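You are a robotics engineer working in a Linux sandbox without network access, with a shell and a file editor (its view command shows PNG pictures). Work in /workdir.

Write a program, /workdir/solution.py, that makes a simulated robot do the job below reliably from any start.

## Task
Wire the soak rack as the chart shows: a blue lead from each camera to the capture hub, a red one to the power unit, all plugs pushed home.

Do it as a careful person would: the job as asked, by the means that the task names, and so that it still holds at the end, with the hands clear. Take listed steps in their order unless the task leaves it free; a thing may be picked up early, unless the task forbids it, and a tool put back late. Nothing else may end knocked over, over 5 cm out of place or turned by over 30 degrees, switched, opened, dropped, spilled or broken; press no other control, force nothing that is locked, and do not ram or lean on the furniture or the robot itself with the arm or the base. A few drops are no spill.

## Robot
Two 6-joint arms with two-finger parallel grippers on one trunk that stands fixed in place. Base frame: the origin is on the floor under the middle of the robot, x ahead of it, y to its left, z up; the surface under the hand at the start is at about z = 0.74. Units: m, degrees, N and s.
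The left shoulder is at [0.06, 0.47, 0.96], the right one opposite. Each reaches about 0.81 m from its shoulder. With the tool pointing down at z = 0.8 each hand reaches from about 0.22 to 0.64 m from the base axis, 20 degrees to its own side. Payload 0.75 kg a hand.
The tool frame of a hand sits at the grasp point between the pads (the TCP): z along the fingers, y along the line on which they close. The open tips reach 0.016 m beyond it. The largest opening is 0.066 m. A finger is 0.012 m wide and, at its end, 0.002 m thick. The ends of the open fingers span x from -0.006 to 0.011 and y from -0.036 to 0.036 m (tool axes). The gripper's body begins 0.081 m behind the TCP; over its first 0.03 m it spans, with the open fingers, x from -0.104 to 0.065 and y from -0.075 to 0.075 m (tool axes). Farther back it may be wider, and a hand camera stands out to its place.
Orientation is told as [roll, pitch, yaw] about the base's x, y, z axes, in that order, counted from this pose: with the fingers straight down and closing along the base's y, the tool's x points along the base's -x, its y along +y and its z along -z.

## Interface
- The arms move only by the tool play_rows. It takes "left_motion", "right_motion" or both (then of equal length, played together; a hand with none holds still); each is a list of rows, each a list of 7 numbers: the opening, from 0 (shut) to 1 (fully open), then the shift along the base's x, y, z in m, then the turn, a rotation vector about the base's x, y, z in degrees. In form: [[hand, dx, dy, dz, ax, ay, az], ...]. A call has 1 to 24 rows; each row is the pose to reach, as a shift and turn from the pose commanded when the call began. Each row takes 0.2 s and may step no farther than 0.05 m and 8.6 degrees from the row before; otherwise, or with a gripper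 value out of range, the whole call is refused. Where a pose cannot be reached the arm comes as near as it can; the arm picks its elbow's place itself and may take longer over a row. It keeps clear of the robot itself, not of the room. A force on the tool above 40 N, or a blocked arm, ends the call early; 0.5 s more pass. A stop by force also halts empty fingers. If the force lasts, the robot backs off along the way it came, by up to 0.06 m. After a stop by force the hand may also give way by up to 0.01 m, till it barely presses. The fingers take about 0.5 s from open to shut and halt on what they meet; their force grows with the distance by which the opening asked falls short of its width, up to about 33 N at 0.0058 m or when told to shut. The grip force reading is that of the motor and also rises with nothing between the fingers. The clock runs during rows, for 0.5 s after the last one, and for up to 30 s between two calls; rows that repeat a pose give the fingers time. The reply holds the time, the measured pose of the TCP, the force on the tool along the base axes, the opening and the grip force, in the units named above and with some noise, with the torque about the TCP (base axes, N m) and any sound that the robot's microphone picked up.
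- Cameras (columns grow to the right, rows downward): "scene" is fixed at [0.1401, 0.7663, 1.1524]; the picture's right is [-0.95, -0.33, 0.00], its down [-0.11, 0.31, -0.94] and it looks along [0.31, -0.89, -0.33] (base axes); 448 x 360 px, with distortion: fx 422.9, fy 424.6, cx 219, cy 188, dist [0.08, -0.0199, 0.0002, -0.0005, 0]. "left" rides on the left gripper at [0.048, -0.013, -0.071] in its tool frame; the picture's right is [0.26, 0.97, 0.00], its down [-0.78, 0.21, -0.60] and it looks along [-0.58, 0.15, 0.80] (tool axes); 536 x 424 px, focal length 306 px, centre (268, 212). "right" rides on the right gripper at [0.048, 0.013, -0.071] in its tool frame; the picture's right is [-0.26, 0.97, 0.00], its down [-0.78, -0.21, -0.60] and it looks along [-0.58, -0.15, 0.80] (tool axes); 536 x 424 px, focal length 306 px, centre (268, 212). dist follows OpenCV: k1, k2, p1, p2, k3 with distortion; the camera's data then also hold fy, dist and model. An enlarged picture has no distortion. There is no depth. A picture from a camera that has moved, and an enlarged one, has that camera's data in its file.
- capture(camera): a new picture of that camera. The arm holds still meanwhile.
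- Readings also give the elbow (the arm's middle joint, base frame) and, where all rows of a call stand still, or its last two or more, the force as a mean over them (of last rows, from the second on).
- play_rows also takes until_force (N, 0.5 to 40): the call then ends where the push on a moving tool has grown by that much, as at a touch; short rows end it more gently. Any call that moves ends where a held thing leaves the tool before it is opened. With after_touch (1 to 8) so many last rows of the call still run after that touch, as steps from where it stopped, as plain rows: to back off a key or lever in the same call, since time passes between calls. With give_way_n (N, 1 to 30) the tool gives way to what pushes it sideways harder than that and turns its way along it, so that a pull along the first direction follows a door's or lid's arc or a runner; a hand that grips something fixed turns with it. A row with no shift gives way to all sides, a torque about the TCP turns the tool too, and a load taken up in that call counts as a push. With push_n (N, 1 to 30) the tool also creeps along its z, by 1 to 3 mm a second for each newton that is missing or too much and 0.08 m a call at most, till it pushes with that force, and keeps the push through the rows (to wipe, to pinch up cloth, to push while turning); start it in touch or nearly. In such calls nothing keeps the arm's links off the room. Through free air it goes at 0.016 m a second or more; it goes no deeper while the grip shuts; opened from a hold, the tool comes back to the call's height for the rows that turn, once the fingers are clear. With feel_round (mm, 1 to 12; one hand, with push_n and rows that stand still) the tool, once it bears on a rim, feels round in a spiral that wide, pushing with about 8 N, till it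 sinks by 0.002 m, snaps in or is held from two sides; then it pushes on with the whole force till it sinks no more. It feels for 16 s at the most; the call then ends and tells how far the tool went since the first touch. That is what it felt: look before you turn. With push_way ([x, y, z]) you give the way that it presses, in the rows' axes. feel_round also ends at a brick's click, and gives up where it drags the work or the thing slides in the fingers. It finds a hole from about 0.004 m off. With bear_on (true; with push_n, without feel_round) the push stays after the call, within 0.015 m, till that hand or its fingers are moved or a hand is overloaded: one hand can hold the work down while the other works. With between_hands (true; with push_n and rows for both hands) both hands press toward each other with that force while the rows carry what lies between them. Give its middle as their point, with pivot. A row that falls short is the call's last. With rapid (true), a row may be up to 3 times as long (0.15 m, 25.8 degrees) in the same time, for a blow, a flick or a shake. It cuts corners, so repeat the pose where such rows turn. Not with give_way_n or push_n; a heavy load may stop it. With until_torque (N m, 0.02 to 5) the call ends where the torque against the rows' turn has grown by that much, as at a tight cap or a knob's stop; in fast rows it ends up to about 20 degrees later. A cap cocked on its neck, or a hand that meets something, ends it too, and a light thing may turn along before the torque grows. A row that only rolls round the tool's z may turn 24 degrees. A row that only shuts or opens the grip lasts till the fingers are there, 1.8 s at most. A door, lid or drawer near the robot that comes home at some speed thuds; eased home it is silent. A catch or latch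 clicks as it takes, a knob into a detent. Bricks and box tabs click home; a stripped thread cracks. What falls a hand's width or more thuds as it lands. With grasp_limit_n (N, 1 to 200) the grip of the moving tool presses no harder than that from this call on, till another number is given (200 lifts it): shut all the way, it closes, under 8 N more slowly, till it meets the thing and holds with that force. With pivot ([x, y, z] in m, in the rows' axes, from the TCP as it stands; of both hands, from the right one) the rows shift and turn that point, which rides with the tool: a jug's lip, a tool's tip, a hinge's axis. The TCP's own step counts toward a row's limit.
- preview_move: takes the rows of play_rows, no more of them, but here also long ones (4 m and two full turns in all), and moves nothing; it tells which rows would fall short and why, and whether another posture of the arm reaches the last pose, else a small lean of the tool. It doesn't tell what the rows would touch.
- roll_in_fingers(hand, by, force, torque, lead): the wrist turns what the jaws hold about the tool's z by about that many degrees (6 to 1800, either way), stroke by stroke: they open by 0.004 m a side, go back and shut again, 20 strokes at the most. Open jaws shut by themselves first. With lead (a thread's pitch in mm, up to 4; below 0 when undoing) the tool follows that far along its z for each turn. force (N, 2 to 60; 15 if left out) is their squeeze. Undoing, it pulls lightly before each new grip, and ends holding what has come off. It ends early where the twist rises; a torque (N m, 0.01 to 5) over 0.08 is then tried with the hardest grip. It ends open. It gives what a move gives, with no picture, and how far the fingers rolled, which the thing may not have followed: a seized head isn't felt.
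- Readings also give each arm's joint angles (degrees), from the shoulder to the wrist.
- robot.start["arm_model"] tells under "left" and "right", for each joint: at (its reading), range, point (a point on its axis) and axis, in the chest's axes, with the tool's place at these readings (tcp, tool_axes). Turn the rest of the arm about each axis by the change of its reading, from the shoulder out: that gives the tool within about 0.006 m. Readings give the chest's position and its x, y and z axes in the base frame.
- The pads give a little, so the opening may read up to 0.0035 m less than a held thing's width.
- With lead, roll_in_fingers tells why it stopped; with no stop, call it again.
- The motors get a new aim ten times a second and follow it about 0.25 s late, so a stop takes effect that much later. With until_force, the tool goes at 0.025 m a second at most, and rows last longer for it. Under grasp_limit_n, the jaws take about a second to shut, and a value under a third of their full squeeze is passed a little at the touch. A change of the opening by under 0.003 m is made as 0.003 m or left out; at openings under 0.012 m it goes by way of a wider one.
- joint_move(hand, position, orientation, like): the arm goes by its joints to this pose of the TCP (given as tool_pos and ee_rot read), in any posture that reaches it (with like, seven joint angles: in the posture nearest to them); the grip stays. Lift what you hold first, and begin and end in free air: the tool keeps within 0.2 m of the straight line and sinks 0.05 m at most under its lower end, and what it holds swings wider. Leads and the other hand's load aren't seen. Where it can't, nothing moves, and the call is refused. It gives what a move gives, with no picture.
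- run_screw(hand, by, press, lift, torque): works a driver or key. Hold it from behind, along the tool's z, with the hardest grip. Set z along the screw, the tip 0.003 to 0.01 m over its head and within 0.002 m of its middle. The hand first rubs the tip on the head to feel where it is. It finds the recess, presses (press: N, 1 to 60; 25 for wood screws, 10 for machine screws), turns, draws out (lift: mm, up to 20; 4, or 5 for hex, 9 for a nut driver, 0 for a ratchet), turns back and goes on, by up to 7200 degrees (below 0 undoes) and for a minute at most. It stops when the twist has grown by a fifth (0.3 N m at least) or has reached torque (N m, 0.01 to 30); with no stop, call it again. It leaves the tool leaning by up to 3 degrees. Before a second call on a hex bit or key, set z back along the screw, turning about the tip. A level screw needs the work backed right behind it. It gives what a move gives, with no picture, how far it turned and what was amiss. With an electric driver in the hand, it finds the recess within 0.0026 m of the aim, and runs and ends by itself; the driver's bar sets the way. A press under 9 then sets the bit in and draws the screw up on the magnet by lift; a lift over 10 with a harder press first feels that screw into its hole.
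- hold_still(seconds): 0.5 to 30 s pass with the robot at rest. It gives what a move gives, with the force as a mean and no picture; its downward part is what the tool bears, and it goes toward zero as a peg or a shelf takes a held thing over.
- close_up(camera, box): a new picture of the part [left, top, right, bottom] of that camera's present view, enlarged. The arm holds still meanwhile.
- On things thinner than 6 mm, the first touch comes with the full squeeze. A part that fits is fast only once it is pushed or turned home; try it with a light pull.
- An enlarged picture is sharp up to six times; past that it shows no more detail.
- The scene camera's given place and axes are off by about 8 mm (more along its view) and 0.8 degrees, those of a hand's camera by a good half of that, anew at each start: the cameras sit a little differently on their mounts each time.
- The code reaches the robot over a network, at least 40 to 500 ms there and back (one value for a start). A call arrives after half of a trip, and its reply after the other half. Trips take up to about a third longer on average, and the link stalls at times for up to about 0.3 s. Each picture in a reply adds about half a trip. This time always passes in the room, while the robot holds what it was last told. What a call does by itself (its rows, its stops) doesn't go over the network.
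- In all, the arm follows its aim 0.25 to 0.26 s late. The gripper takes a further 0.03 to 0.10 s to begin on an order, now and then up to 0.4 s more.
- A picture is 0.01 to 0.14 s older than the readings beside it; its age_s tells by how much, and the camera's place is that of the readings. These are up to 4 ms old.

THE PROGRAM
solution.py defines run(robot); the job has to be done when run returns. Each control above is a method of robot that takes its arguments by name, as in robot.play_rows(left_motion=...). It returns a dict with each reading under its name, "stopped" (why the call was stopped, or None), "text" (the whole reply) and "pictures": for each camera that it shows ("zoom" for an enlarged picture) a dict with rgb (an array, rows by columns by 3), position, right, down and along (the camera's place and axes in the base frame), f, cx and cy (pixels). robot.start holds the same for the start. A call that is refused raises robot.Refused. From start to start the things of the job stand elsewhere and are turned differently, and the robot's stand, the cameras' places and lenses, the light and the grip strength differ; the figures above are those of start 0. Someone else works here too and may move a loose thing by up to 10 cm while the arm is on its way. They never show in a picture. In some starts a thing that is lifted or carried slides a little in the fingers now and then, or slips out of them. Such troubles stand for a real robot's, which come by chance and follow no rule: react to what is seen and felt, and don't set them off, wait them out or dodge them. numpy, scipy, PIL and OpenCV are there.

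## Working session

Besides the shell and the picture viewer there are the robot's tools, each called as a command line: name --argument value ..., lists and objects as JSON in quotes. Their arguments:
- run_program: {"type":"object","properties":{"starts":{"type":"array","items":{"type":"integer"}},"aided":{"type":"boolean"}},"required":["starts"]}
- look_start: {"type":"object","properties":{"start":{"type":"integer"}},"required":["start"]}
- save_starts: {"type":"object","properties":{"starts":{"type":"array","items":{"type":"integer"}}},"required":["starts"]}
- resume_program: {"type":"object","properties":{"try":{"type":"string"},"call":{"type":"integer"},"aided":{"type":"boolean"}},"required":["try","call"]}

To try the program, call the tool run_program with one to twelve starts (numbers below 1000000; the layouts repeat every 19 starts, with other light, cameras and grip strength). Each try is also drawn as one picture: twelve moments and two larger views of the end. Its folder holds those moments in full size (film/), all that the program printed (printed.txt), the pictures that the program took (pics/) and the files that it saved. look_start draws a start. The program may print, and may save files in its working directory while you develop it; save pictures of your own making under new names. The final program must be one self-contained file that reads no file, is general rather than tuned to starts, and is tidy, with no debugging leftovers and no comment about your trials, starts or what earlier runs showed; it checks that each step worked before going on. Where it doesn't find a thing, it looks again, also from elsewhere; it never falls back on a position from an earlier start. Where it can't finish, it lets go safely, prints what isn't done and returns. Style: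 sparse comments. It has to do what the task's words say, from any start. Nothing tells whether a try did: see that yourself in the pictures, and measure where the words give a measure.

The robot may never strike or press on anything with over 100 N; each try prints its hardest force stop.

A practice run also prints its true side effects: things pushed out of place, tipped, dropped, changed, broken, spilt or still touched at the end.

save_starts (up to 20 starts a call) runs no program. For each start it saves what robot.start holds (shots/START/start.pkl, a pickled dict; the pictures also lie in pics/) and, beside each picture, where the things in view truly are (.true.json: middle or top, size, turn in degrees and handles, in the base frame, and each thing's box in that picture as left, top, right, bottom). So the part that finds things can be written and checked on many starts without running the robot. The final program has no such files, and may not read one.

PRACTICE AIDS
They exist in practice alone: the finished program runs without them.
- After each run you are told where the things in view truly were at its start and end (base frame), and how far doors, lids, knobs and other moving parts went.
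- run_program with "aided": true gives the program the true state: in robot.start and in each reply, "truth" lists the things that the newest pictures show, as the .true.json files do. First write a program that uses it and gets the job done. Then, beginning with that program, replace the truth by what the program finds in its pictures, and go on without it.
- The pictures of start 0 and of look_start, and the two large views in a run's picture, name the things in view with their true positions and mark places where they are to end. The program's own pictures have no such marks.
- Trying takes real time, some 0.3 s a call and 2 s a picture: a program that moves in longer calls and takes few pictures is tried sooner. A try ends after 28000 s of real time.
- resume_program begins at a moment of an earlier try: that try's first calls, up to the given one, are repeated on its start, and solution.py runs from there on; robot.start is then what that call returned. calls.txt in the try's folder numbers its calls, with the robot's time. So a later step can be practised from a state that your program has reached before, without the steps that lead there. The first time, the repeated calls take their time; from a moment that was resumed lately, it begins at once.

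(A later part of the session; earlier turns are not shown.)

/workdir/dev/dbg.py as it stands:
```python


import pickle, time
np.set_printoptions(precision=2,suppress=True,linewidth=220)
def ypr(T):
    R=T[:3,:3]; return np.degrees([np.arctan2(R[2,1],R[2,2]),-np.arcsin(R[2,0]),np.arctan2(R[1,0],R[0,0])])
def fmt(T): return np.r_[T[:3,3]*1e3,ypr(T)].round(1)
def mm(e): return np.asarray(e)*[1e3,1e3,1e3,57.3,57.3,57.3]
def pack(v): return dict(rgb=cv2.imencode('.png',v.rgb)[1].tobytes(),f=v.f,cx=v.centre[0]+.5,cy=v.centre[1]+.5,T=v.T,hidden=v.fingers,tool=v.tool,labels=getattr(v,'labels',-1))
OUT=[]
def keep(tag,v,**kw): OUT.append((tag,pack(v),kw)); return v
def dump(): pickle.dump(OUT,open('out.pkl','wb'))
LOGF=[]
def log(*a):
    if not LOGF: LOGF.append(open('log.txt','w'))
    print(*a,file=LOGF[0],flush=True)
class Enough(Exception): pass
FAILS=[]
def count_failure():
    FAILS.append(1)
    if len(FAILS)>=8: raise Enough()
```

View /workdir/v/a.png

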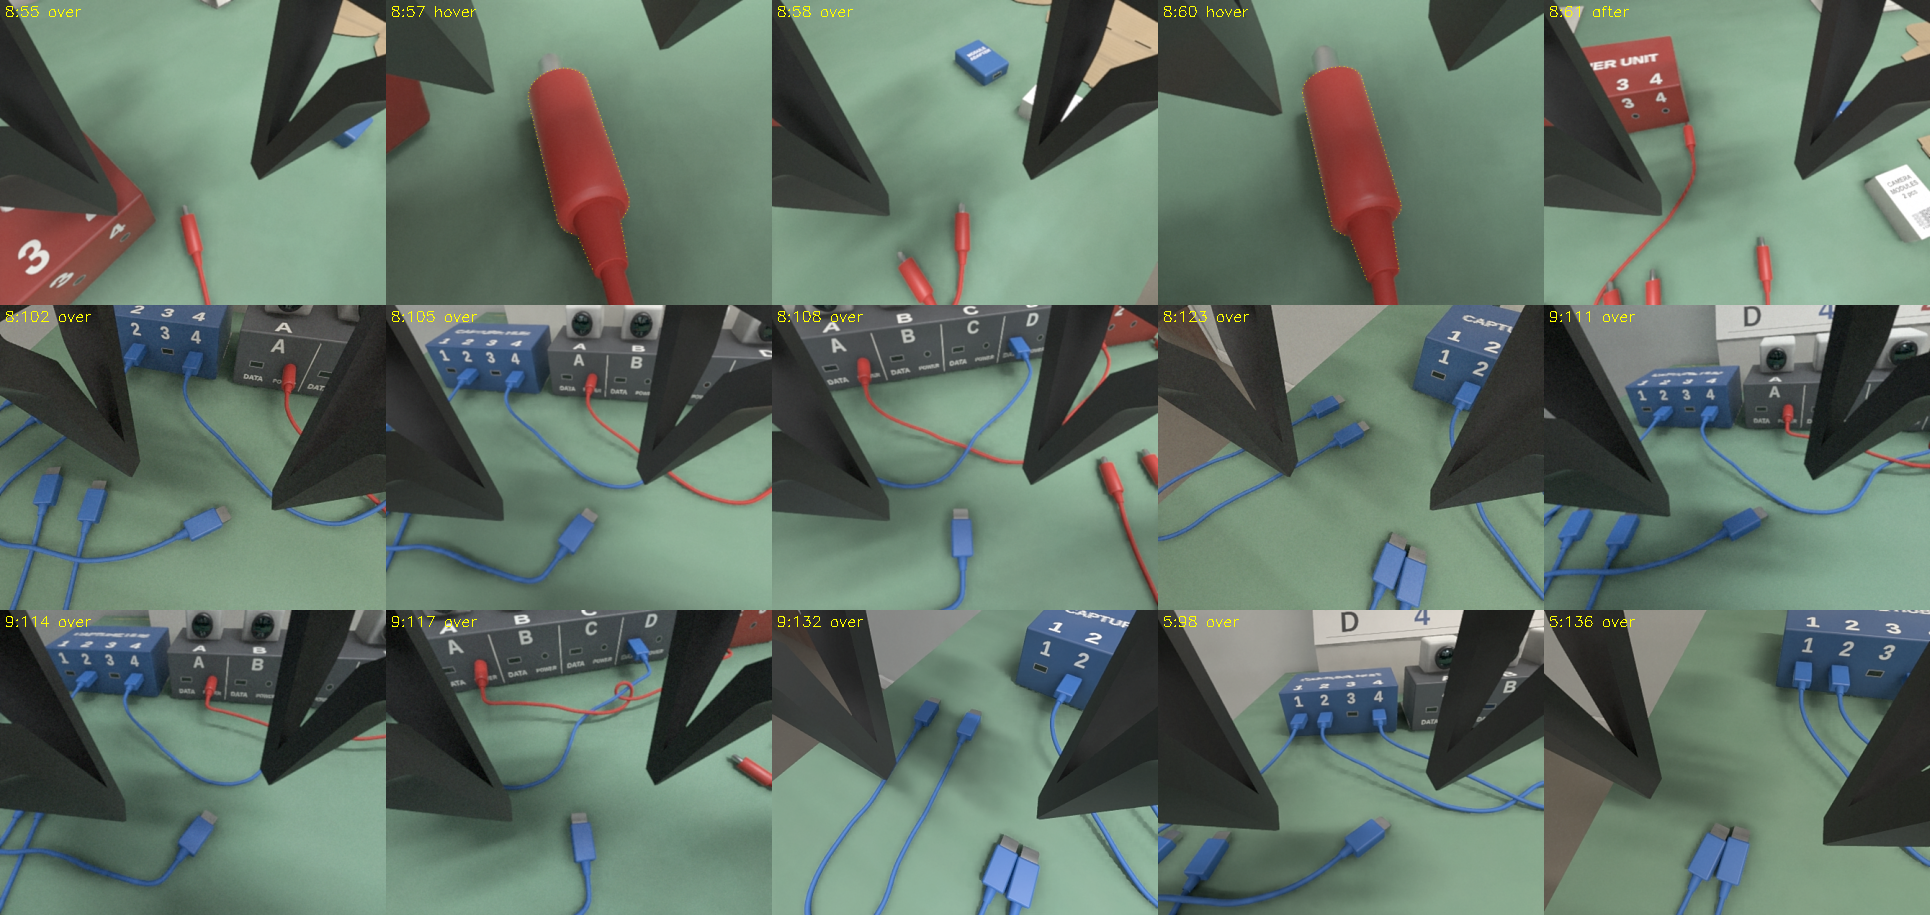

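```bash
cd /workdir; wc -l src/*.py dev/dbg.py; cat src/p1_geometry.py src/p2_bench.py
```

```text
  119 src/p1_geometry.py
  186 src/p2_bench.py
  152 src/p3_model.py
  256 src/p4_plugs.py
  182 src/p5_arm.py
  255 src/p6_plan.py
  450 src/p7_job.py
   21 dev/dbg.py
 1621 total
"""Wires the soak rack as its chart shows.

All planning is done in the bench frame: origin on the table under the middle of the rack's
face, x into the rack, y to the left, z up. Each arm calibrates itself to that frame on the
labels printed on the boxes, and keeps doing so with every picture that it takes.
"""
import base64
import functools
import itertools
import zlib

import cv2
import numpy as np
from scipy.optimize import linear_sum_assignment


# Geometry

def rot(vector):
    return cv2.Rodrigues(np.asarray(vector, float))[0]


def rotvec(matrix):
    return cv2.Rodrigues(np.ascontiguousarray(matrix[:3, :3]))[0].ravel()


def pose(turn=None, place=(0, 0, 0)):
    out = np.eye(4)
    if turn is not None:
        out[:3, :3] = turn
    out[:3, 3] = place
    return out


def euler(roll, pitch, yaw):
    r, p, y = np.radians([roll, pitch, yaw])
    return rot([0, 0, y]) @ rot([0, p, 0]) @ rot([r, 0, 0])


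def inverse(T):
    return pose(T[:3, :3].T, -T[:3, :3].T @ T[:3, 3])


def apply(T, points):
    return np.asarray(points, float) @ T[:3, :3].T + T[:3, 3]


def twist(goal, now):
    """Shift and turn that take one pose to another."""
    return np.r_[goal[:3, 3] - now[:3, 3], rotvec(goal[:3, :3] @ now[:3, :3].T)]


def moved(T, step):
    turn = rot(step[3:]) @ T[:3, :3] if len(step) > 3 else T[:3, :3]
    return pose(turn, T[:3, 3] + step[:3])


def heading(T):
    return np.degrees(np.arctan2(T[1, 0], T[0, 0]))


def wrap(degrees):
    return (degrees + 180) % 360 - 180


norm = np.linalg.norm
DOWN = np.diag([-1.0, 1, -1])


def tint(rgb, colour):
    """Positive on things of that colour, near zero on grey ones, negative on the mat."""
    own, green = rgb[..., 2 if colour == "blue" else 0], rgb[..., 1]
    return (own - green) / (own + green + 6)


class View:
    """A picture with the pose of its camera."""

    def __init__(self, picture, T):
        self.rgb = picture["rgb"]
        self.f = picture["f"]
        self.centre = np.array([picture["cx"], picture["cy"]]) - 0.5
        self.size = np.array(self.rgb.shape[1::-1])
        self.smooth = cv2.GaussianBlur(self.rgb.astype(np.float32), (0, 0), 0.7)
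        self.T = T

    def local(self, points):
        return (np.asarray(points, float) - self.T[:3, 3]) @ self.T[:3, :3]

    def project(self, points):
        c = self.local(points)
        return c[..., :2] / np.maximum(c[..., 2:], 1e-3) * self.f + self.centre

    def slopes(self, points):
        """Change of the points' pixels as the points move."""
        c = self.local(points)
        d = np.zeros((len(c), 2, 3))
        d[:, 0, 0] = d[:, 1, 1] = 1
        d[:, :, 2] = -c[:, :2] / c[:, 2:]
        return (self.f / c[:, 2])[:, None, None] * d @ self.T[:3, :3].T

    def flatten(self, image, origin, across, down, size):
        """The image as it lies on a plane, whose pixel steps are across and down."""
        K = np.array([[self.f, 0, self.centre[0]], [0, self.f, self.centre[1]], [0, 0, 1]])
        H = K @ self.T[:3, :3].T @ np.c_[across, down, np.asarray(origin) - self.T[:3, 3]]
        return cv2.warpPerspective(image, H, size, flags=cv2.INTER_LINEAR | cv2.WARP_INVERSE_MAP)


def camera_pose(picture):
    axes = np.c_[picture["right"], picture["down"], picture["along"]]
    return pose(rot(rotvec(axes)), picture["position"])


def sample(image, pixels):
    pixels = np.asarray(pixels, np.float32)
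    return cv2.remap(image, pixels[..., 0], pixels[..., 1], cv2.INTER_LINEAR,
                     borderMode=cv2.BORDER_REPLICATE)


# The bench and its labels

SOCKET_Z = 0.0323
BOX_TOP = SOCKET_Z + 0.0344
BOX_Y = {"blue": 0.240, "red": -0.240}
PORT_PITCH = 0.034
BAY_PITCH = 0.070
CAMERAS = "ABCD"

GLYPH_HEIGHT = 32
GLYPH_WIDTHS = {"1": 22, "2": 22, "3": 22, "4": 25, "A": 31, "B": 29, "C": 30, "D": 29,
                "DATA": 114, "POWER": 163, "CAPTURE": 210, "HUB": 94, "UNIT": 92}
GLYPH_BITS = (
    "eNqNlj3O3DYQhkegEbkwzAsESx/hA9JsESyv5HRbCCKDFClzBPsmUZ3mu0CAsEsZIhUNMJy8Q1Jeaf/gBR7sH8n5"
    "e2dEtZAZgfZkjEBkTmAGE+AHLwcI/z9j9OS0H9h4xdaP7LwGhgtZzuQ+JXImUTFpyDapZPKYTDHRMgfjeAHeWIZP"
    "Bf4lMkMgSzQsox8izk3GY6NX2XlVnB9KJnJ5XGxqmDSGStbByrmOvxRXuGKzyya5NEYbifQCPJEFztPAnhTQwPyD"
    "KF498Qgrox+T9iaO3sILhz1M+o9HOSJCBiq6v5PquZH/WNKLj4yPiBIpQeDyEQnAx0/E2RAHi8WGMkA6iCMohhz/"
    "LsWBm/UIVJDT+qWdq7jZqfYUP3ld8vWcrCvIZUAuw+w4FugAuawgnzgquIQ8tpyaWN2BcVSfg2Z4D3OIL9ugs9TM"
    "ERVobUbtrJAa5pr+/0nWyh7Zixpks0A0i4IeVFReLYMfPHzKj2ItYrzbqnq5ZS4N+Ab/RF+wY5PN2Jrgf9StTovE"
    "hWKQxPkjkiy5uIf4vTI9QOISIPBioWsTRrGV9MbeIPZcaRnZv74DB4AjlCwAWDgiVOhC9umuK8cnBHkgtwDqyOcE"
    "yqmu0U1G0D7HekYN0oIRDOUIf89E7wHdY+pIHTo3OZme7FsRG/uYWGIqtVdc1dQmJksuoC8g9xlgziAmgF7ZxeR6"
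    "TEONqfchlZ6/95hM6Z6/85jnPERKD5g6swJjJPdbxOmhI+0p4wSR3JSOmuJbnyx62ydRJ5lv0EQWbUwN0Ys93/bH"
    "Tkuu68hG9MhGt6rpqMqD1PLVhapfYZG6CQFkyV0grjpqmqp1MJd6oBY4V2wEW/dgFRxysVPPSrUGw3qO4q4l1d+t"
    "nFPkf6xbWk1Da8jY/Dpepexl02+847+Sx3CaVDidN0zy27hsOWxov6nGmfzpY9PD4aZUzH9udH1Bc5LaT3fIlURJ"
    "ZXxnYZkVBzdyrLOQf8VY+qUYHgo0MiMjJ0jpHelYp1Sfn1UbZjtDF3U9Q+uMSRvyRRNXs1NhdiqZnUljfo6LCjI/"
    "N6G+odZ/h1Yn3eqkeg+iqGo3V9Brufed9F/Y959pjzlfxSD9q7Z6Gkrr832+P8CHdX7wbU/maUiYE53hlrnjkHv3"
    "Kv3YetIAjZ4c4U7t/v6avoH5wTyrM0J8erL33HV87Pr90PQkz6sAIkjbmbnJy6lzfcey/XdZI4+2lfqsArHjLfPN"
    "2Hlp9utd7oYfvpRZ5lmnzredrkXL5aJltWr5tQiGfwa+6hnLDkOuWtr3kv1L/Cz37M+4s6Fnd8x7ao/vufTwNPiq"
    "+7fQ8JHefe8e2Km8/l3aFfDb+KjDm23deaNPW+t2d1ZJnZd7dW61rnc112v6DCe6+MlrsZk7qSM6Ci/Ht3RnbhX3"
    "BJl/Z9zxVqYHSF0wm0HE/S83vcndD+h6n17vf6Nvc4EXvhNzy5Paxu2u4l+/8/r83+xPndhzWvv6Qbxfr36d7Prk"
    "sfWZvGAURTybcrvimDoYQvuhrdxqdHtWi+PGbu73z3szq9h/P9/cdeZ+AbmGh1rTa52t9sWGh5OU+zn/AwV3U0Q=")


def load_stencils():
    bits = np.unpackbits(np.frombuffer(zlib.decompress(base64.b64decode(GLYPH_BITS)), np.uint8))
    sheet = bits.reshape(-1, GLYPH_HEIGHT).T
    cuts = np.cumsum(list(GLYPH_WIDTHS.values()))[:-1]
    shapes = dict(zip(GLYPH_WIDTHS, np.split(sheet, cuts, axis=1)))
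    shapes["slot"] = np.pad(np.zeros((26, 61)), 3, constant_values=1)
    shapes["jack"] = np.abs(np.hypot(*(np.mgrid[:32, :32] - 15.5)) - 14.4) < 1.6
    return {name: np.pad(shape.astype(np.float32), 7) for name, shape in shapes.items()}


def port_y(colour, number):
    return BOX_Y[colour] + (2.5 - number) * PORT_PITCH


def bay_y(camera, colour=None):
    side = {"blue": 0.5, "red": -0.5, None: 0}[colour]
    return (1.5 - CAMERAS.index(camera)) * BAY_PITCH + side * PORT_PITCH


def list_labels():
    """Each label's stencil name, its centre, and its steps for one stencil pixel."""
    labels = []

    def front(name, y, above, height):
        e = height / GLYPH_HEIGHT
        labels.append((name, *np.array([[0, y, SOCKET_Z + above], [0, -e, 0], [0, 0, -e]])))

    def top(name, y, x, height):
        e = height / GLYPH_HEIGHT
        labels.append((name, *np.array([[x, y, BOX_TOP], [0, -e, 0], [-e, 0, 0]])))

    for colour, shape, height in (("blue", "slot", 0.0071), ("red", "jack", 0.0079)):
        for number, aside in zip(range(1, 5), (-0.0002, 0.0002, 0.0002, 0.0001)):
            y = port_y(colour, number)
            front(str(number), y + aside, 0.0211, 0.0134)
            top(str(number), y + aside, 0.0143, 0.0163)
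            front(shape, y, 0, height)
        for camera in CAMERAS:
            front(shape, bay_y(camera, colour), 0, height)
    for camera in CAMERAS:
        front(camera, bay_y(camera), 0.0231, 0.0133)
        top(camera, bay_y(camera), 0.0124, 0.0163)
        front("DATA", bay_y(camera, "blue"), -0.01685, 0.0059)
        front("POWER", bay_y(camera, "red"), -0.01685, 0.0046)
    top("CAPTURE", BOX_Y["blue"] + 0.0190, 0.0504, 0.0113)
    top("HUB", BOX_Y["blue"] - 0.0396, 0.0504, 0.0113)
    top("POWER", BOX_Y["red"] + 0.0230, 0.0505, 0.0130)
    top("UNIT", BOX_Y["red"] - 0.0350, 0.0505, 0.0133)
    return labels


STENCILS = load_stencils()
LABELS = list_labels()


def label_scores(view, white, label, reach):
    """How well a label matches at each shift from where it is expected."""
    name, centre, across, down = label
    stencil = STENCILS[name]
    h, w = stencil.shape
    frame = np.array([[0, 0], [w, 0], [w, h], [0, h]]) - 0.5
    corners = centre + np.outer(frame[:, 0] - (w - 1) / 2, across)
    corners += np.outer(frame[:, 1] - (h - 1) / 2, down)
    if view.local(corners)[:, 2].min() < 0.02:
        return None
    px = view.project(corners)
    lo, hi = np.floor(px.min(0)).astype(int), np.ceil(px.max(0)).astype(int) + 1
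    a, b = np.maximum(lo - reach, 0), np.minimum(hi + reach, view.size)
    area = cv2.contourArea(px.astype(np.float32), True)
    if (b - a < hi - lo + 2).any() or area < 7 * norm(np.diff(px[:3], axis=0), axis=1).max():
        return None
    fine = 3 if area < 6000 else 1
    H = cv2.getPerspectiveTransform(frame.astype(np.float32),
                                    ((px - lo + 0.5) * fine - 0.5).astype(np.float32))
    size = tuple(int(v) for v in hi - lo)
    both = cv2.warpPerspective(np.dstack([stencil, np.ones_like(stencil)]), H,
                               (size[0] * fine, size[1] * fine))
    both = cv2.resize(both, size, interpolation=cv2.INTER_AREA)
    scores = cv2.matchTemplate(white[a[1]:b[1], a[0]:b[0]],
                               cv2.GaussianBlur(both[..., 0], (0, 0), 0.7), cv2.TM_CCOEFF_NORMED,
                               mask=(both[..., 1] > 0.5).astype(np.float32))
    scores[~(np.abs(scores) < 1.001)] = 0
    out = np.zeros((2 * reach + 1,) * 2, np.float32)
    x, y = a - lo + reach
    out[y:y + scores.shape[0], x:x + scores.shape[1]] = scores
    return out


def peak(scores):
    """Place of the best score from the middle, to a fraction of a pixel, and that score."""
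    y, x = np.unravel_index(np.argmax(scores), scores.shape)
    n = np.pad(scores, 1)[y:y + 3, x:x + 3].astype(float)
    slope = np.array([n[1, 2] - n[1, 0], n[2, 1] - n[0, 1]]) / 2
    mixed = (n[2, 2] + n[0, 0] - n[0, 2] - n[2, 0]) / 4
    bend = np.array([[n[1, 2] + n[1, 0] - 2 * n[1, 1], mixed],
                     [mixed, n[2, 1] + n[0, 1] - 2 * n[1, 1]]])
    if (n == 0).any() or np.linalg.det(bend) < 1e-9:
        return np.zeros(2), 0
    step = np.clip(np.linalg.solve(bend, slope), -1, 1)
    return np.array([x, y]) - step - (len(scores) - 1) / 2, n[1, 1]


def fit_camera(view, points, pixels, expected, spread):
    """Moves the view's camera to fit; returns the errors and the fit's normal equations."""
    prior = np.linalg.inv(spread)
    for soft in (20, 8, 3, 1.5, 1, 1, 1):
        slopes = view.slopes(points)
        J = -np.concatenate([slopes, np.cross((points - view.T[:3, 3])[:, None], slopes)], 2)
        error = pixels - view.project(points)
        weight = 1 / (1 + (norm(error, axis=1) / soft) ** 2) / 0.35 ** 2
        info = np.einsum("n,nia,nib->ab", weight, J, J)
        pull = np.einsum("n,nia,ni->a", weight, J, error)
        step = np.linalg.solve(info + prior, pull + prior @ twist(expected, view.T))
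        view.T = moved(view.T, step)
    return norm(error, axis=1), info, pull - info @ step


def find_labels(view, spread):
    """Corrects the view's camera pose, known within the covariance spread, on the labels."""
    expected = view.T
    white = cv2.GaussianBlur(view.rgb.min(2).astype(np.float32), (0, 0), 0.5)
    distance = max(0.08, norm(view.T[[0, 2], 3] - [0, SOCKET_Z]))
    doubt = np.sqrt(np.diag(spread))
    reach = int(np.clip(2.5 * view.f * np.hypot(doubt[:3].max() / distance, doubt[3:].max()), 8, 60))
    if reach > 16:
        maps = [(label, label_scores(view, white, label, reach)) for label in LABELS
                if label[0] not in ("slot", "jack")]
        maps = [(label, m) for label, m in maps if m is not None]
        if len(maps) < 3:
            return 0, None, None
        votes = sum(cv2.dilate(np.clip(m - 0.5, 0, 1) ** 2, np.ones((17, 17))) for _, m in maps)
        y, x = np.unravel_index(np.argmax(cv2.GaussianBlur(votes, (0, 0), 3)), votes.shape)
        window = np.zeros_like(votes)
        window[max(0, y - 12):y + 13, max(0, x - 12):x + 13] = 1
        hits = [(label[1], *peak(m * window)) for label, m in maps]
        hits = [(point, view.project(point) + shift) for point, shift, s in hits if s > 0.68]
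        if len(hits) < 3:
            return 0, None, None
        fit_camera(view, *map(np.array, zip(*hits)), expected, spread)
    for near in (min(reach, 12), 4):
        hits = []
        for label in LABELS:
            scores = label_scores(view, white, label, near)
            shift, score = (None, 0) if scores is None else peak(scores)
            if score > (0.66 if label[0] in ("slot", "jack") else 0.8):
                hits.append((label[1], view.project(label[1]) + shift))
        if not hits:
            view.T = expected
            return 0, None, None
        errors, info, pull = fit_camera(view, *map(np.array, zip(*hits)), expected, spread)
    return int((errors < 1.5).sum()), info, pull
```

```bash
cd /workdir; cat src/p3_model.py src/p4_plugs.py
```

```text
# Arm model

JOINTS = [0, 1, 3, 4, 5, 6]
MOUNTS = {side: pose(rot(rotvec(np.array([[0.2560 * s, -0.7757, -0.5768],
                                          [0.9667, 0.2054 * s, 0.1529 * s],
                                          [0.0, -0.5968, 0.8024]]))), [0.048, -0.0127 * s, -0.071])
          for side, s in (("left", 1), ("right", -1))}
# Unknowns: joint offsets, camera mount, the bench's pose, sag of the joints, link lengths.
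PRIOR = np.r_[0.025, 0.012, 0.012, 0.06, 0.03, 0.06, [0.005] * 3, [0.008] * 3,
              0.04, 0.04, 0.01, 0.004, 0.004, 0.03, 0.002, 0.002, 0.01, 0.002, 0.002]
PLAY = np.radians([0.05, 0.05, 0.07, 0.12, 0.12, 0.12])


class Model:
    """Kinematics of one arm, as read and as it truly stands in the bench frame."""

    def __init__(self, start, side):
        data = start["arm_model"][side]
        self.at = np.radians(data["at"])[JOINTS]
        self.limits = np.radians(data["range"])[JOINTS]
        self.axes = np.array(data["axis"])[JOINTS]
        self.axes /= norm(self.axes, axis=1, keepdims=True)
        self.points = np.array(data["point"])[JOINTS] + start["chest position"]
        self.tool = pose(rot(rotvec(np.array(data["tool_axes"]).T)),
                         np.add(data["tcp"], start["chest position"]))
        self.mount = MOUNTS[side]
        self.bench = np.eye(4)
        self.unknowns = np.zeros(len(PRIOR))
        self.spread = np.diag(PRIOR ** 2)
        self.play = np.zeros(6)
        self.sightings = []

    def chain(self, q):
        """The tool's pose in the base frame, with the joints' axes and places."""
        R, t = np.eye(3), np.zeros(3)
        axes, points = np.empty((2, 6, 3))
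        for k, (axis, point) in enumerate(zip(self.axes, self.points)):
            axes[k], points[k] = R @ axis, R @ point + t
            R = R @ rot(axis * (q[k] - self.at[k]))
            t = points[k] - R @ point
        return pose(R, t) @ self.tool, axes, points

    def read(self, q):
        T, axes, points = self.chain(q)
        return T, np.r_[np.cross(axes, T[:3, 3] - points).T, axes.T]

    def true(self, q):
        """The tool's pose in the bench frame and its Jacobian."""
        T, axes, points, _, _ = self.corrected(q, self.play)
        return T, np.r_[np.cross(axes, T[:3, 3] - points).T, axes.T]

    @staticmethod
    def loads(T, axes, points):
        """Gravity's torque on the shoulder, the elbow and the wrist."""
        masses = np.array([points[2], points[4], T[:3, 3]]) * [[7], [7], [4]]
        arms = np.cumsum(masses[::-1], 0)[::-1] - points[[1, 2, 4]] * [[18], [11], [4]]
        return arms[:, 0] * axes[[1, 2, 4], 1] - arms[:, 1] * axes[[1, 2, 4], 0]

    def corrected(self, q, play):
        u = self.unknowns
        loads = self.loads(*self.chain(q))
        q = q + u[:6] + play
        q[[1, 2, 4]] += u[18:21] * loads
        T, axes, points = self.chain(q)
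        B = self.base()
        points = apply(B, points)
        links = np.array([points[2] - points[1], points[4] - points[2]])
        links /= norm(links, axis=1, keepdims=True)
        return moved(B @ T, u[21:23] @ links), axes @ B[:3, :3].T, points, loads, links

    def base(self):
        return pose(rot(self.unknowns[15:18]), self.unknowns[12:15]) @ self.bench

    def stretch(self, goal):
        """Distance from the shoulder to the wrist at a pose of the tool."""
        wrist = apply(goal @ inverse(self.tool), self.points[4])
        return norm(wrist - apply(self.base(), self.points[1]))

    def lens(self):
        """The camera's pose in the tool frame."""
        return moved(self.mount, self.unknowns[6:12])

    def camera(self, q, play):
        """The camera's pose, and how it moves with the unknowns and with the joints."""
        T, axes, points, loads, links = self.corrected(q, play)
        C = T @ self.lens()
        J = np.r_[np.cross(axes, C[:3, 3] - points).T, axes.T]
        H = np.zeros((6, len(PRIOR)))
        H[:, :6] = J
        H[:3, 6:9] = H[3:, 9:12] = T[:3, :3]
        H[:, 12:18] = np.eye(6)
        H[:3, 15:18] = np.cross(np.eye(3), C[:3, 3] - self.unknowns[12:15]).T
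        H[:, 18:21] = J[:, [1, 2, 4]] * loads
        H[:3, 21:23] = links.T
        return C, H, J

    def solve(self, goal, q, forward):
        """Joint angles near q for a pose, and the distance and angle left over."""
        for _ in range(25):
            T, J = forward(q)
            error = twist(goal, T) * [1, 1, 1, 0.2, 0.2, 0.2]
            J = J * np.array([1, 1, 1, 0.2, 0.2, 0.2])[:, None]
            step = np.linalg.solve(J.T @ J + 1e-5 * np.eye(6), J.T @ error)
            if norm(error) < 2e-5 or np.abs(step).max() < 1e-5:
                break
            q = q + step * min(1, 0.25 / np.abs(step).max())
            q = np.clip(q, *self.limits.T)
        return q, norm(error)

    def view(self, picture, q, learn=True):
        """The picture with its camera placed in the bench frame, and the count of labels seen."""
        q, _ = self.solve(camera_pose(picture) @ inverse(self.mount), q, self.read)
        C, H, J = self.camera(q, np.zeros(6))
        noise = (J * PLAY ** 2) @ J.T + np.diag([2e-4] * 3 + [5e-4] * 3) ** 2
        view = View(picture, C)
        view.labels, info, pull = find_labels(view, H @ self.spread @ H.T + noise)
        if learn and view.labels >= (1 if len(self.sightings) > 3 else 6):
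            soften = np.linalg.inv(np.eye(6) + info @ noise)
            self.sightings.append((q, view.T, soften @ info, soften @ pull))
            self.calibrate()
            C, _, J = self.camera(q, np.zeros(6))
            self.play = PLAY ** 2 * (J.T @ soften @ (info @ twist(view.T, C) + pull))
        elif learn:
            view.T, self.play = C, np.zeros(6)
        return view

    def calibrate(self):
        for _ in range(4 if len(self.sightings) < 8 else 1):
            normal, right = np.diag(PRIOR ** -2), -self.unknowns / PRIOR ** 2
            for q, seen, info, pull in self.sightings:
                C, H, _ = self.camera(q, np.zeros(6))
                error = twist(seen, C)
                weight = 1 / (1 + error @ info @ error / 60) if len(self.sightings) >= 8 else 1
                normal = normal + weight * H.T @ info @ H
                right = right + weight * H.T @ (info @ error + pull)
            self.spread = np.linalg.inv(normal)
            self.unknowns = self.unknowns + self.spread @ right

    def find_bench(self, picture, q):
        """Searches a picture for the boxes, wherever they stand ahead."""
        best, found = 0, None
        for x, y in itertools.product((0.54, 0.48, 0.60), sorted(np.arange(-4, 5) * 0.05, key=abs)):
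            self.bench = pose(None, [-x, -y, -0.74])
            count = self.view(picture, q, learn=False).labels
            if count > best:
                best, found = count, self.bench
            if best >= 16:
                break
        self.bench = np.eye(4) if found is None else found
        return best >= 8


# Plugs. A plug's frame sits where the metal leaves the body, with x along the metal.

SIZES = {"blue": (0.016, 0.010, 0.0018), "red": (0.012, 0.012, 0.001)}  # width, height, edge
BODY = 0.028
NECK = 0.010
METAL = 0.010


def plug_parts(colour, width, height, edge):
    """Points on the convex parts of a plug: body, strain relief, start of the cable, metal."""
    a = np.radians(np.arange(0, 360, 10))
    quarter = np.radians(np.arange(0, 91, 15))

    def ring(x, radius):
        return np.c_[np.full(len(a), x), radius * np.cos(a), radius * np.sin(a)]

    rims = [(x, edge * np.cos(b)) for b in quarter
            for x in (edge * (np.sin(b) - 1), edge * (1 - np.sin(b)) - BODY)]
    if colour == "red":
        body = np.vstack([ring(x, width / 2 - edge + r) for x, r in rims])
        metal = np.vstack([ring(0, 0.0028), ring(METAL, 0.0028)])
    else:
        out = np.sign(ring(0, 1) + 1e-9) * [0, width / 2 - edge, height / 2 - edge]
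        body = np.vstack([ring(x, r) + out for x, r in rims])
        metal = np.array(list(itertools.product((0, METAL), (-0.006, 0.006), (-0.0023, 0.0023))))
    end = -BODY - NECK
    return (body, np.vstack([ring(-BODY, 0.0039), ring(end, 0.0025)]),
            np.vstack([ring(end, 0.0026), ring(end - 0.02, 0.004)]), metal)


PARTS = {colour: plug_parts(colour, *size) for colour, size in SIZES.items()}


def outline(view, colour, T, against_metal=True):
    """Points along a plug's outline in a view, with their outward directions in the picture."""
    hulls = []
    from_behind = apply(inverse(T), view.T[:3, 3])[0] < 0
    for part in PARTS[colour][:3 if against_metal and from_behind else 4]:
        points = apply(T, part)
        px = view.project(points).astype(np.float32)
        order = cv2.convexHull(px, returnPoints=False).ravel()
        hulls.append((points[order], px[order]))
    spacing = view.f * 0.0008 / max(0.03, view.local(T[:3, 3])[2])
    found = []
    for k, (points, px) in enumerate(hulls[:2]):
        sides = np.roll(px, -1, 0) - px
        ends = np.r_[0, np.cumsum(norm(sides, axis=1))]
        at = np.arange(0, ends[-1], max(spacing, 1.5))
        i = np.searchsorted(ends, at, "right") - 1
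        share = ((at - ends[i]) / np.diff(ends)[i])[:, None]
        keep = np.ones(len(at), bool)
        for _, other in hulls[:k] + hulls[k + 1:]:
            keep &= [cv2.pointPolygonTest(other, p.tolist(), True) < -spacing * 0.7
                     for p in px[i] + share * sides[i]]
        normals = sides[i] @ [[0, -1], [1, 0]] / np.diff(ends)[i, None]
        found.append(np.c_[points[i] + share * (np.roll(points, -1, 0) - points)[i], normals][keep])
    found = np.vstack(found)
    return found[:, :3], found[:, 3:]


def find_edges(view, colour, px, normals, reach, any_ground):
    """Distance from each point to the nearest edge of something of the plug's colour."""
    steps = np.arange(-reach - 3, reach + 3.1, 0.5)
    rgb = sample(view.smooth, px[:, None] + steps[:, None] * normals[:, None])
    tints, steps = tint(rgb, colour), steps[6:-6]
    inside, outside = tints[:, :-12], tints[:, 12:]
    strength = tints[:, 4:-8] - tints[:, 8:-4]
    if any_ground:
        light = np.log(rgb.sum(2) + 20)
        strength = np.maximum(strength, 0) + 0.25 * np.abs(light[:, 4:-8] - light[:, 8:-4])
        usable = (inside > 0.07) & (outside < inside) & (strength > 0.035)
    else:
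        usable = (inside > 0.12) & (outside < 0.08) & (strength > 0.08)
    rows = np.arange(len(px))
    best = np.argmax(usable * strength / (1 + (steps / reach) ** 2), axis=1)
    change = rgb[:, 4:-8] - rgb[:, 8:-4]
    slope = np.einsum("nsc,nc->ns", change, change[rows, best])
    slope *= np.abs(steps - steps[best, None]) <= 2.5
    slope = np.clip(slope - 0.5 * slope.max(1, keepdims=True), 0, None)
    return slope @ steps / (slope.sum(1) + 1e-9), usable[rows, best]


def fit_plug(view, colour, T, doubt, search, free, any_ground=False):
    """Fits a plug's pose to its outline. Doubt is the expected error along and about its axes.

    Returns the pose and the share of the outline in plain view that was found.
    """
    centre = pose(None, [-BODY / 2, 0, 0])
    T = expected = T @ centre
    axes = np.kron(np.eye(2), T[:3, :3])
    prior = axes @ np.diag(np.asarray(doubt, float) ** -2) @ axes.T
    for reach in np.geomspace(search, 0.0007, 9):
        scale = view.f / max(0.03, view.local(T[:3, 3])[2])
        points, normals = outline(view, colour, T @ inverse(centre), any_ground)
        px = view.project(points)
        seen = ((px > 3) & (px < view.size - 4)).all(1)
        seen &= sample(free, (px + 2 * normals)[None])[0] > 0.5
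        if seen.sum() < 0.25 * len(seen):
            return expected @ inverse(centre), 0.0
        points, normals, px = points[seen], normals[seen], px[seen]
        error, usable = find_edges(view, colour, px, normals, max(2, round(reach * scale)), any_ground)
        soft = max(0.7, reach * scale / 6)
        weight = usable / (1 + (error / soft) ** 2) / (4 * soft ** 2)
        slope = np.einsum("ni,nia->na", normals, view.slopes(points))
        J = np.c_[slope, np.cross(points - T[:3, 3], slope)]
        T = moved(T, np.linalg.solve((J.T * weight) @ J + prior,
                                     (J.T * weight) @ error + prior @ twist(expected, T)))
    hits = usable & (np.abs(error) < max(1.0, 0.0002 * scale))
    return T @ inverse(centre), hits.sum() / max(len(hits), 0.6 * len(seen))


def best_fit(view, colour, guesses, doubt, fingers, oddness=lambda T: 0):
    """The best fit in a close view from these first guesses; an odd pose has to fit better."""
    free, fits = unhidden(view, fingers), []
    for T in guesses:
        fits.append(fit_plug(view, colour, T, doubt, 0.003, free, True))
        if fits[-1][1] - oddness(fits[-1][0]) > 0.9:
            break
    return max(fits, key=lambda fit: fit[1] - oddness(fit[0]))


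def refit(view, colour, T):
    """The fit of a loose plug near this pose; it may lean on a cable or be rolled by its own."""
    def oddness(fit):
        return (colour == "blue") * abs(roll_of(fit)) / 500 + 8 * max(0, middle(fit)[2] - middle(T)[2] - 0.003)

    guesses = [varied(T, x=x) for x in (0, -0.004, 0.004)] + [varied(T, z=0.004)]
    if colour == "blue":
        guesses += [varied(T, z=0.002, roll=roll) for roll in (20, -20, 45, -45, 90)]
    return best_fit(view, colour, guesses, [0.004, 0.003, 0.002, 0.2, 0.1, 0.1], view.fingers, oddness)


def turned_round(T):
    return T @ pose(euler(0, 0, 180), [-BODY, 0, 0])


def varied(T, x=0, z=0, roll=0, pitch=0):
    """A plug's pose shifted and turned about its middle."""
    centre = pose(None, [-BODY / 2, 0, 0])
    return T @ centre @ pose(euler(roll, pitch, 0), [x, 0, z]) @ inverse(centre)


def lying(colour, x, y, yaw):
    """Pose of a plug that lies on the table with the middle of its body at x, y."""
    return pose(euler(0, 0, yaw), [x, y, SIZES[colour][1] / 2]) @ pose(None, [BODY / 2, 0, 0])


def roll_of(T):
    return (np.degrees(np.arctan2(T[2, 1], T[2, 2])) + 90) % 180 - 90


def middle(T):
    return apply(T, [-BODY / 2, 0, 0])


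def plug_stencils(colour):
    x, y = np.mgrid[32:-33:-1, 32:-33:-1] * 0.001
    half = SIZES[colour][0] / 2
    stencils = []
    for a in np.radians(np.arange(0, 360, 10)):
        along, aside = x * np.cos(a) + y * np.sin(a), np.abs(y * np.cos(a) - x * np.sin(a))
        body = (np.abs(along) < BODY / 2) & (aside < half)
        neck = (along < -BODY / 2) & (along > -0.028) & (aside < 0.0025)
        nose = (along > 0.018) & (along < 0.026) & (aside < 0.004)
        flanks = (np.abs(along) < 0.021) & (np.abs(aside - half - 0.005) < 0.002)
        stencils.append(sum(weight * part / part.sum() for weight, part in
                            ((0.7, body), (0.3, neck), (-0.2, nose), (-0.6, flanks))))
    return np.array(stencils, np.float32)


PLUG_STENCILS = {colour: plug_stencils(colour) for colour in SIZES}
PLAN_CORNER, PLAN_SIZE = np.array([0.03, 0.58]), (1160, 430)


def plan_view(view, image, height=0.005):
    """The image as a plan of the table, at a millimetre a pixel with the rack at the top."""
    return view.flatten(image, [*PLAN_CORNER, height], [0, -0.001, 0], [-0.001, 0, 0], PLAN_SIZE)


def unhidden(view, hulls):
    """Mask of the pixels that these convex things leave free."""
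    free = np.ones(view.size[::-1], np.float32)
    for hull in hulls:
        if view.local(hull)[:, 2].max() > 0.02:
            cv2.fillConvexPoly(free, cv2.convexHull(view.project(hull).astype(np.int32)), 0)
    return free


def find_plugs(view, colour, hulls=()):
    """Loose plugs in a view, each with the share of its outline that was found."""
    free = unhidden(view, [*view.fingers, *hulls])
    plan = plan_view(view, np.clip(tint(view.smooth, colour) / 0.16, 0, 1) * free)
    plan[:36] = plan[-33:] = plan[:, :33] = plan[:, -33:] = 0
    depth = cv2.distanceTransform((plan > 0.5).astype(np.uint8), cv2.DIST_L2, 5)
    rows, columns = np.nonzero((depth[::2, ::2] > 4.4) & (depth[::2, ::2] < 16))
    if not len(rows):
        return []
    windows = np.lib.stride_tricks.sliding_window_view(plan, (65, 65))
    stencils = PLUG_STENCILS[colour].reshape(36, -1)
    scores = windows[2 * rows - 32, 2 * columns - 32].reshape(len(rows), -1) @ stencils.T
    places = PLAN_CORNER - 0.002 * np.c_[rows, columns]
    found = []
    for _ in range(14):
        k, turn = np.unravel_index(np.argmax(scores), scores.shape)
        if scores[k, turn] < 0.5:
            break
        fits = [fit_plug(view, colour, lying(colour, *places[k], 10 * turn + flip),
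                         [0.006, 0.004, 0.001, 0.05, 0.05, 0.2], 0.005, free)
                for flip in (0, 180) if scores[k, (turn + flip // 10) % 36] > scores[k, turn] - 0.2]
        found.append(max(fits, key=lambda fit: fit[1]))
        scores[norm(places - places[k], axis=1) < 0.011] = 0
    return distinct(found)


def distinct(found):
    """The best of the finds at each place."""
    kept = []
    for T, share in sorted(found, key=lambda find: -find[1]):
        apart = [np.abs(apply(inverse(other), middle(T)) + [BODY / 2, 0, 0]) for other, _ in kept]
        if share > 0.5 and not any(x < 0.024 and y < 0.008 for x, y, _ in apart):
            kept.append((T, share))
    return kept


# The chart

def read_chart(view):
    """The columns of the chart that a view shows whole, each as a score and its entries."""
    down = -0.001 * euler(0, 30, 0)[:, 2]
    flat = view.flatten(view.rgb, [0.19, 0.35, 0.15] - 170 * down, [0, -0.001, 0], down, (700, 280))
    ink = 255 - flat.min(2).astype(np.float32)
    paper = cv2.dilate(cv2.blur(flat, (3, 3)), np.ones((25, 25))).astype(np.float32)
    balanced = 200 * (flat + np.float32(20)) / (paper + 20)
    columns = {}
    for column, names in (("camera", CAMERAS), ("blue", "1234"), ("red", "1234")):
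        best = 0.8
        for scale in (0.92, 0.98, 1.04, 1.1):
            scores = {}
            for name in names:
                stencil = cv2.resize(STENCILS[name][3:-3], None, fx=scale, fy=scale)
                h, w = stencil.shape
                padded = np.pad(ink, ((h // 2, h), (w // 2, w)), "edge")
                score = cv2.matchTemplate(padded, cv2.GaussianBlur(stencil, (0, 0), 1),
                                          cv2.TM_CCOEFF_NORMED)[:280, :700]
                if column != "camera":
                    score *= cv2.blur(tint(balanced, column), (21, 29)) > 0.02
                scores[name] = cv2.dilate(score, np.ones((9, 11)))
            pitch = round(44 * scale)
            for order in itertools.permutations(names):
                score = np.min([scores[name][k * pitch:280 - (3 - k) * pitch]
                                for k, name in enumerate(order)], 0).max()
                if score > best:
                    best, columns[column] = score, (score, order)
    return columns
```

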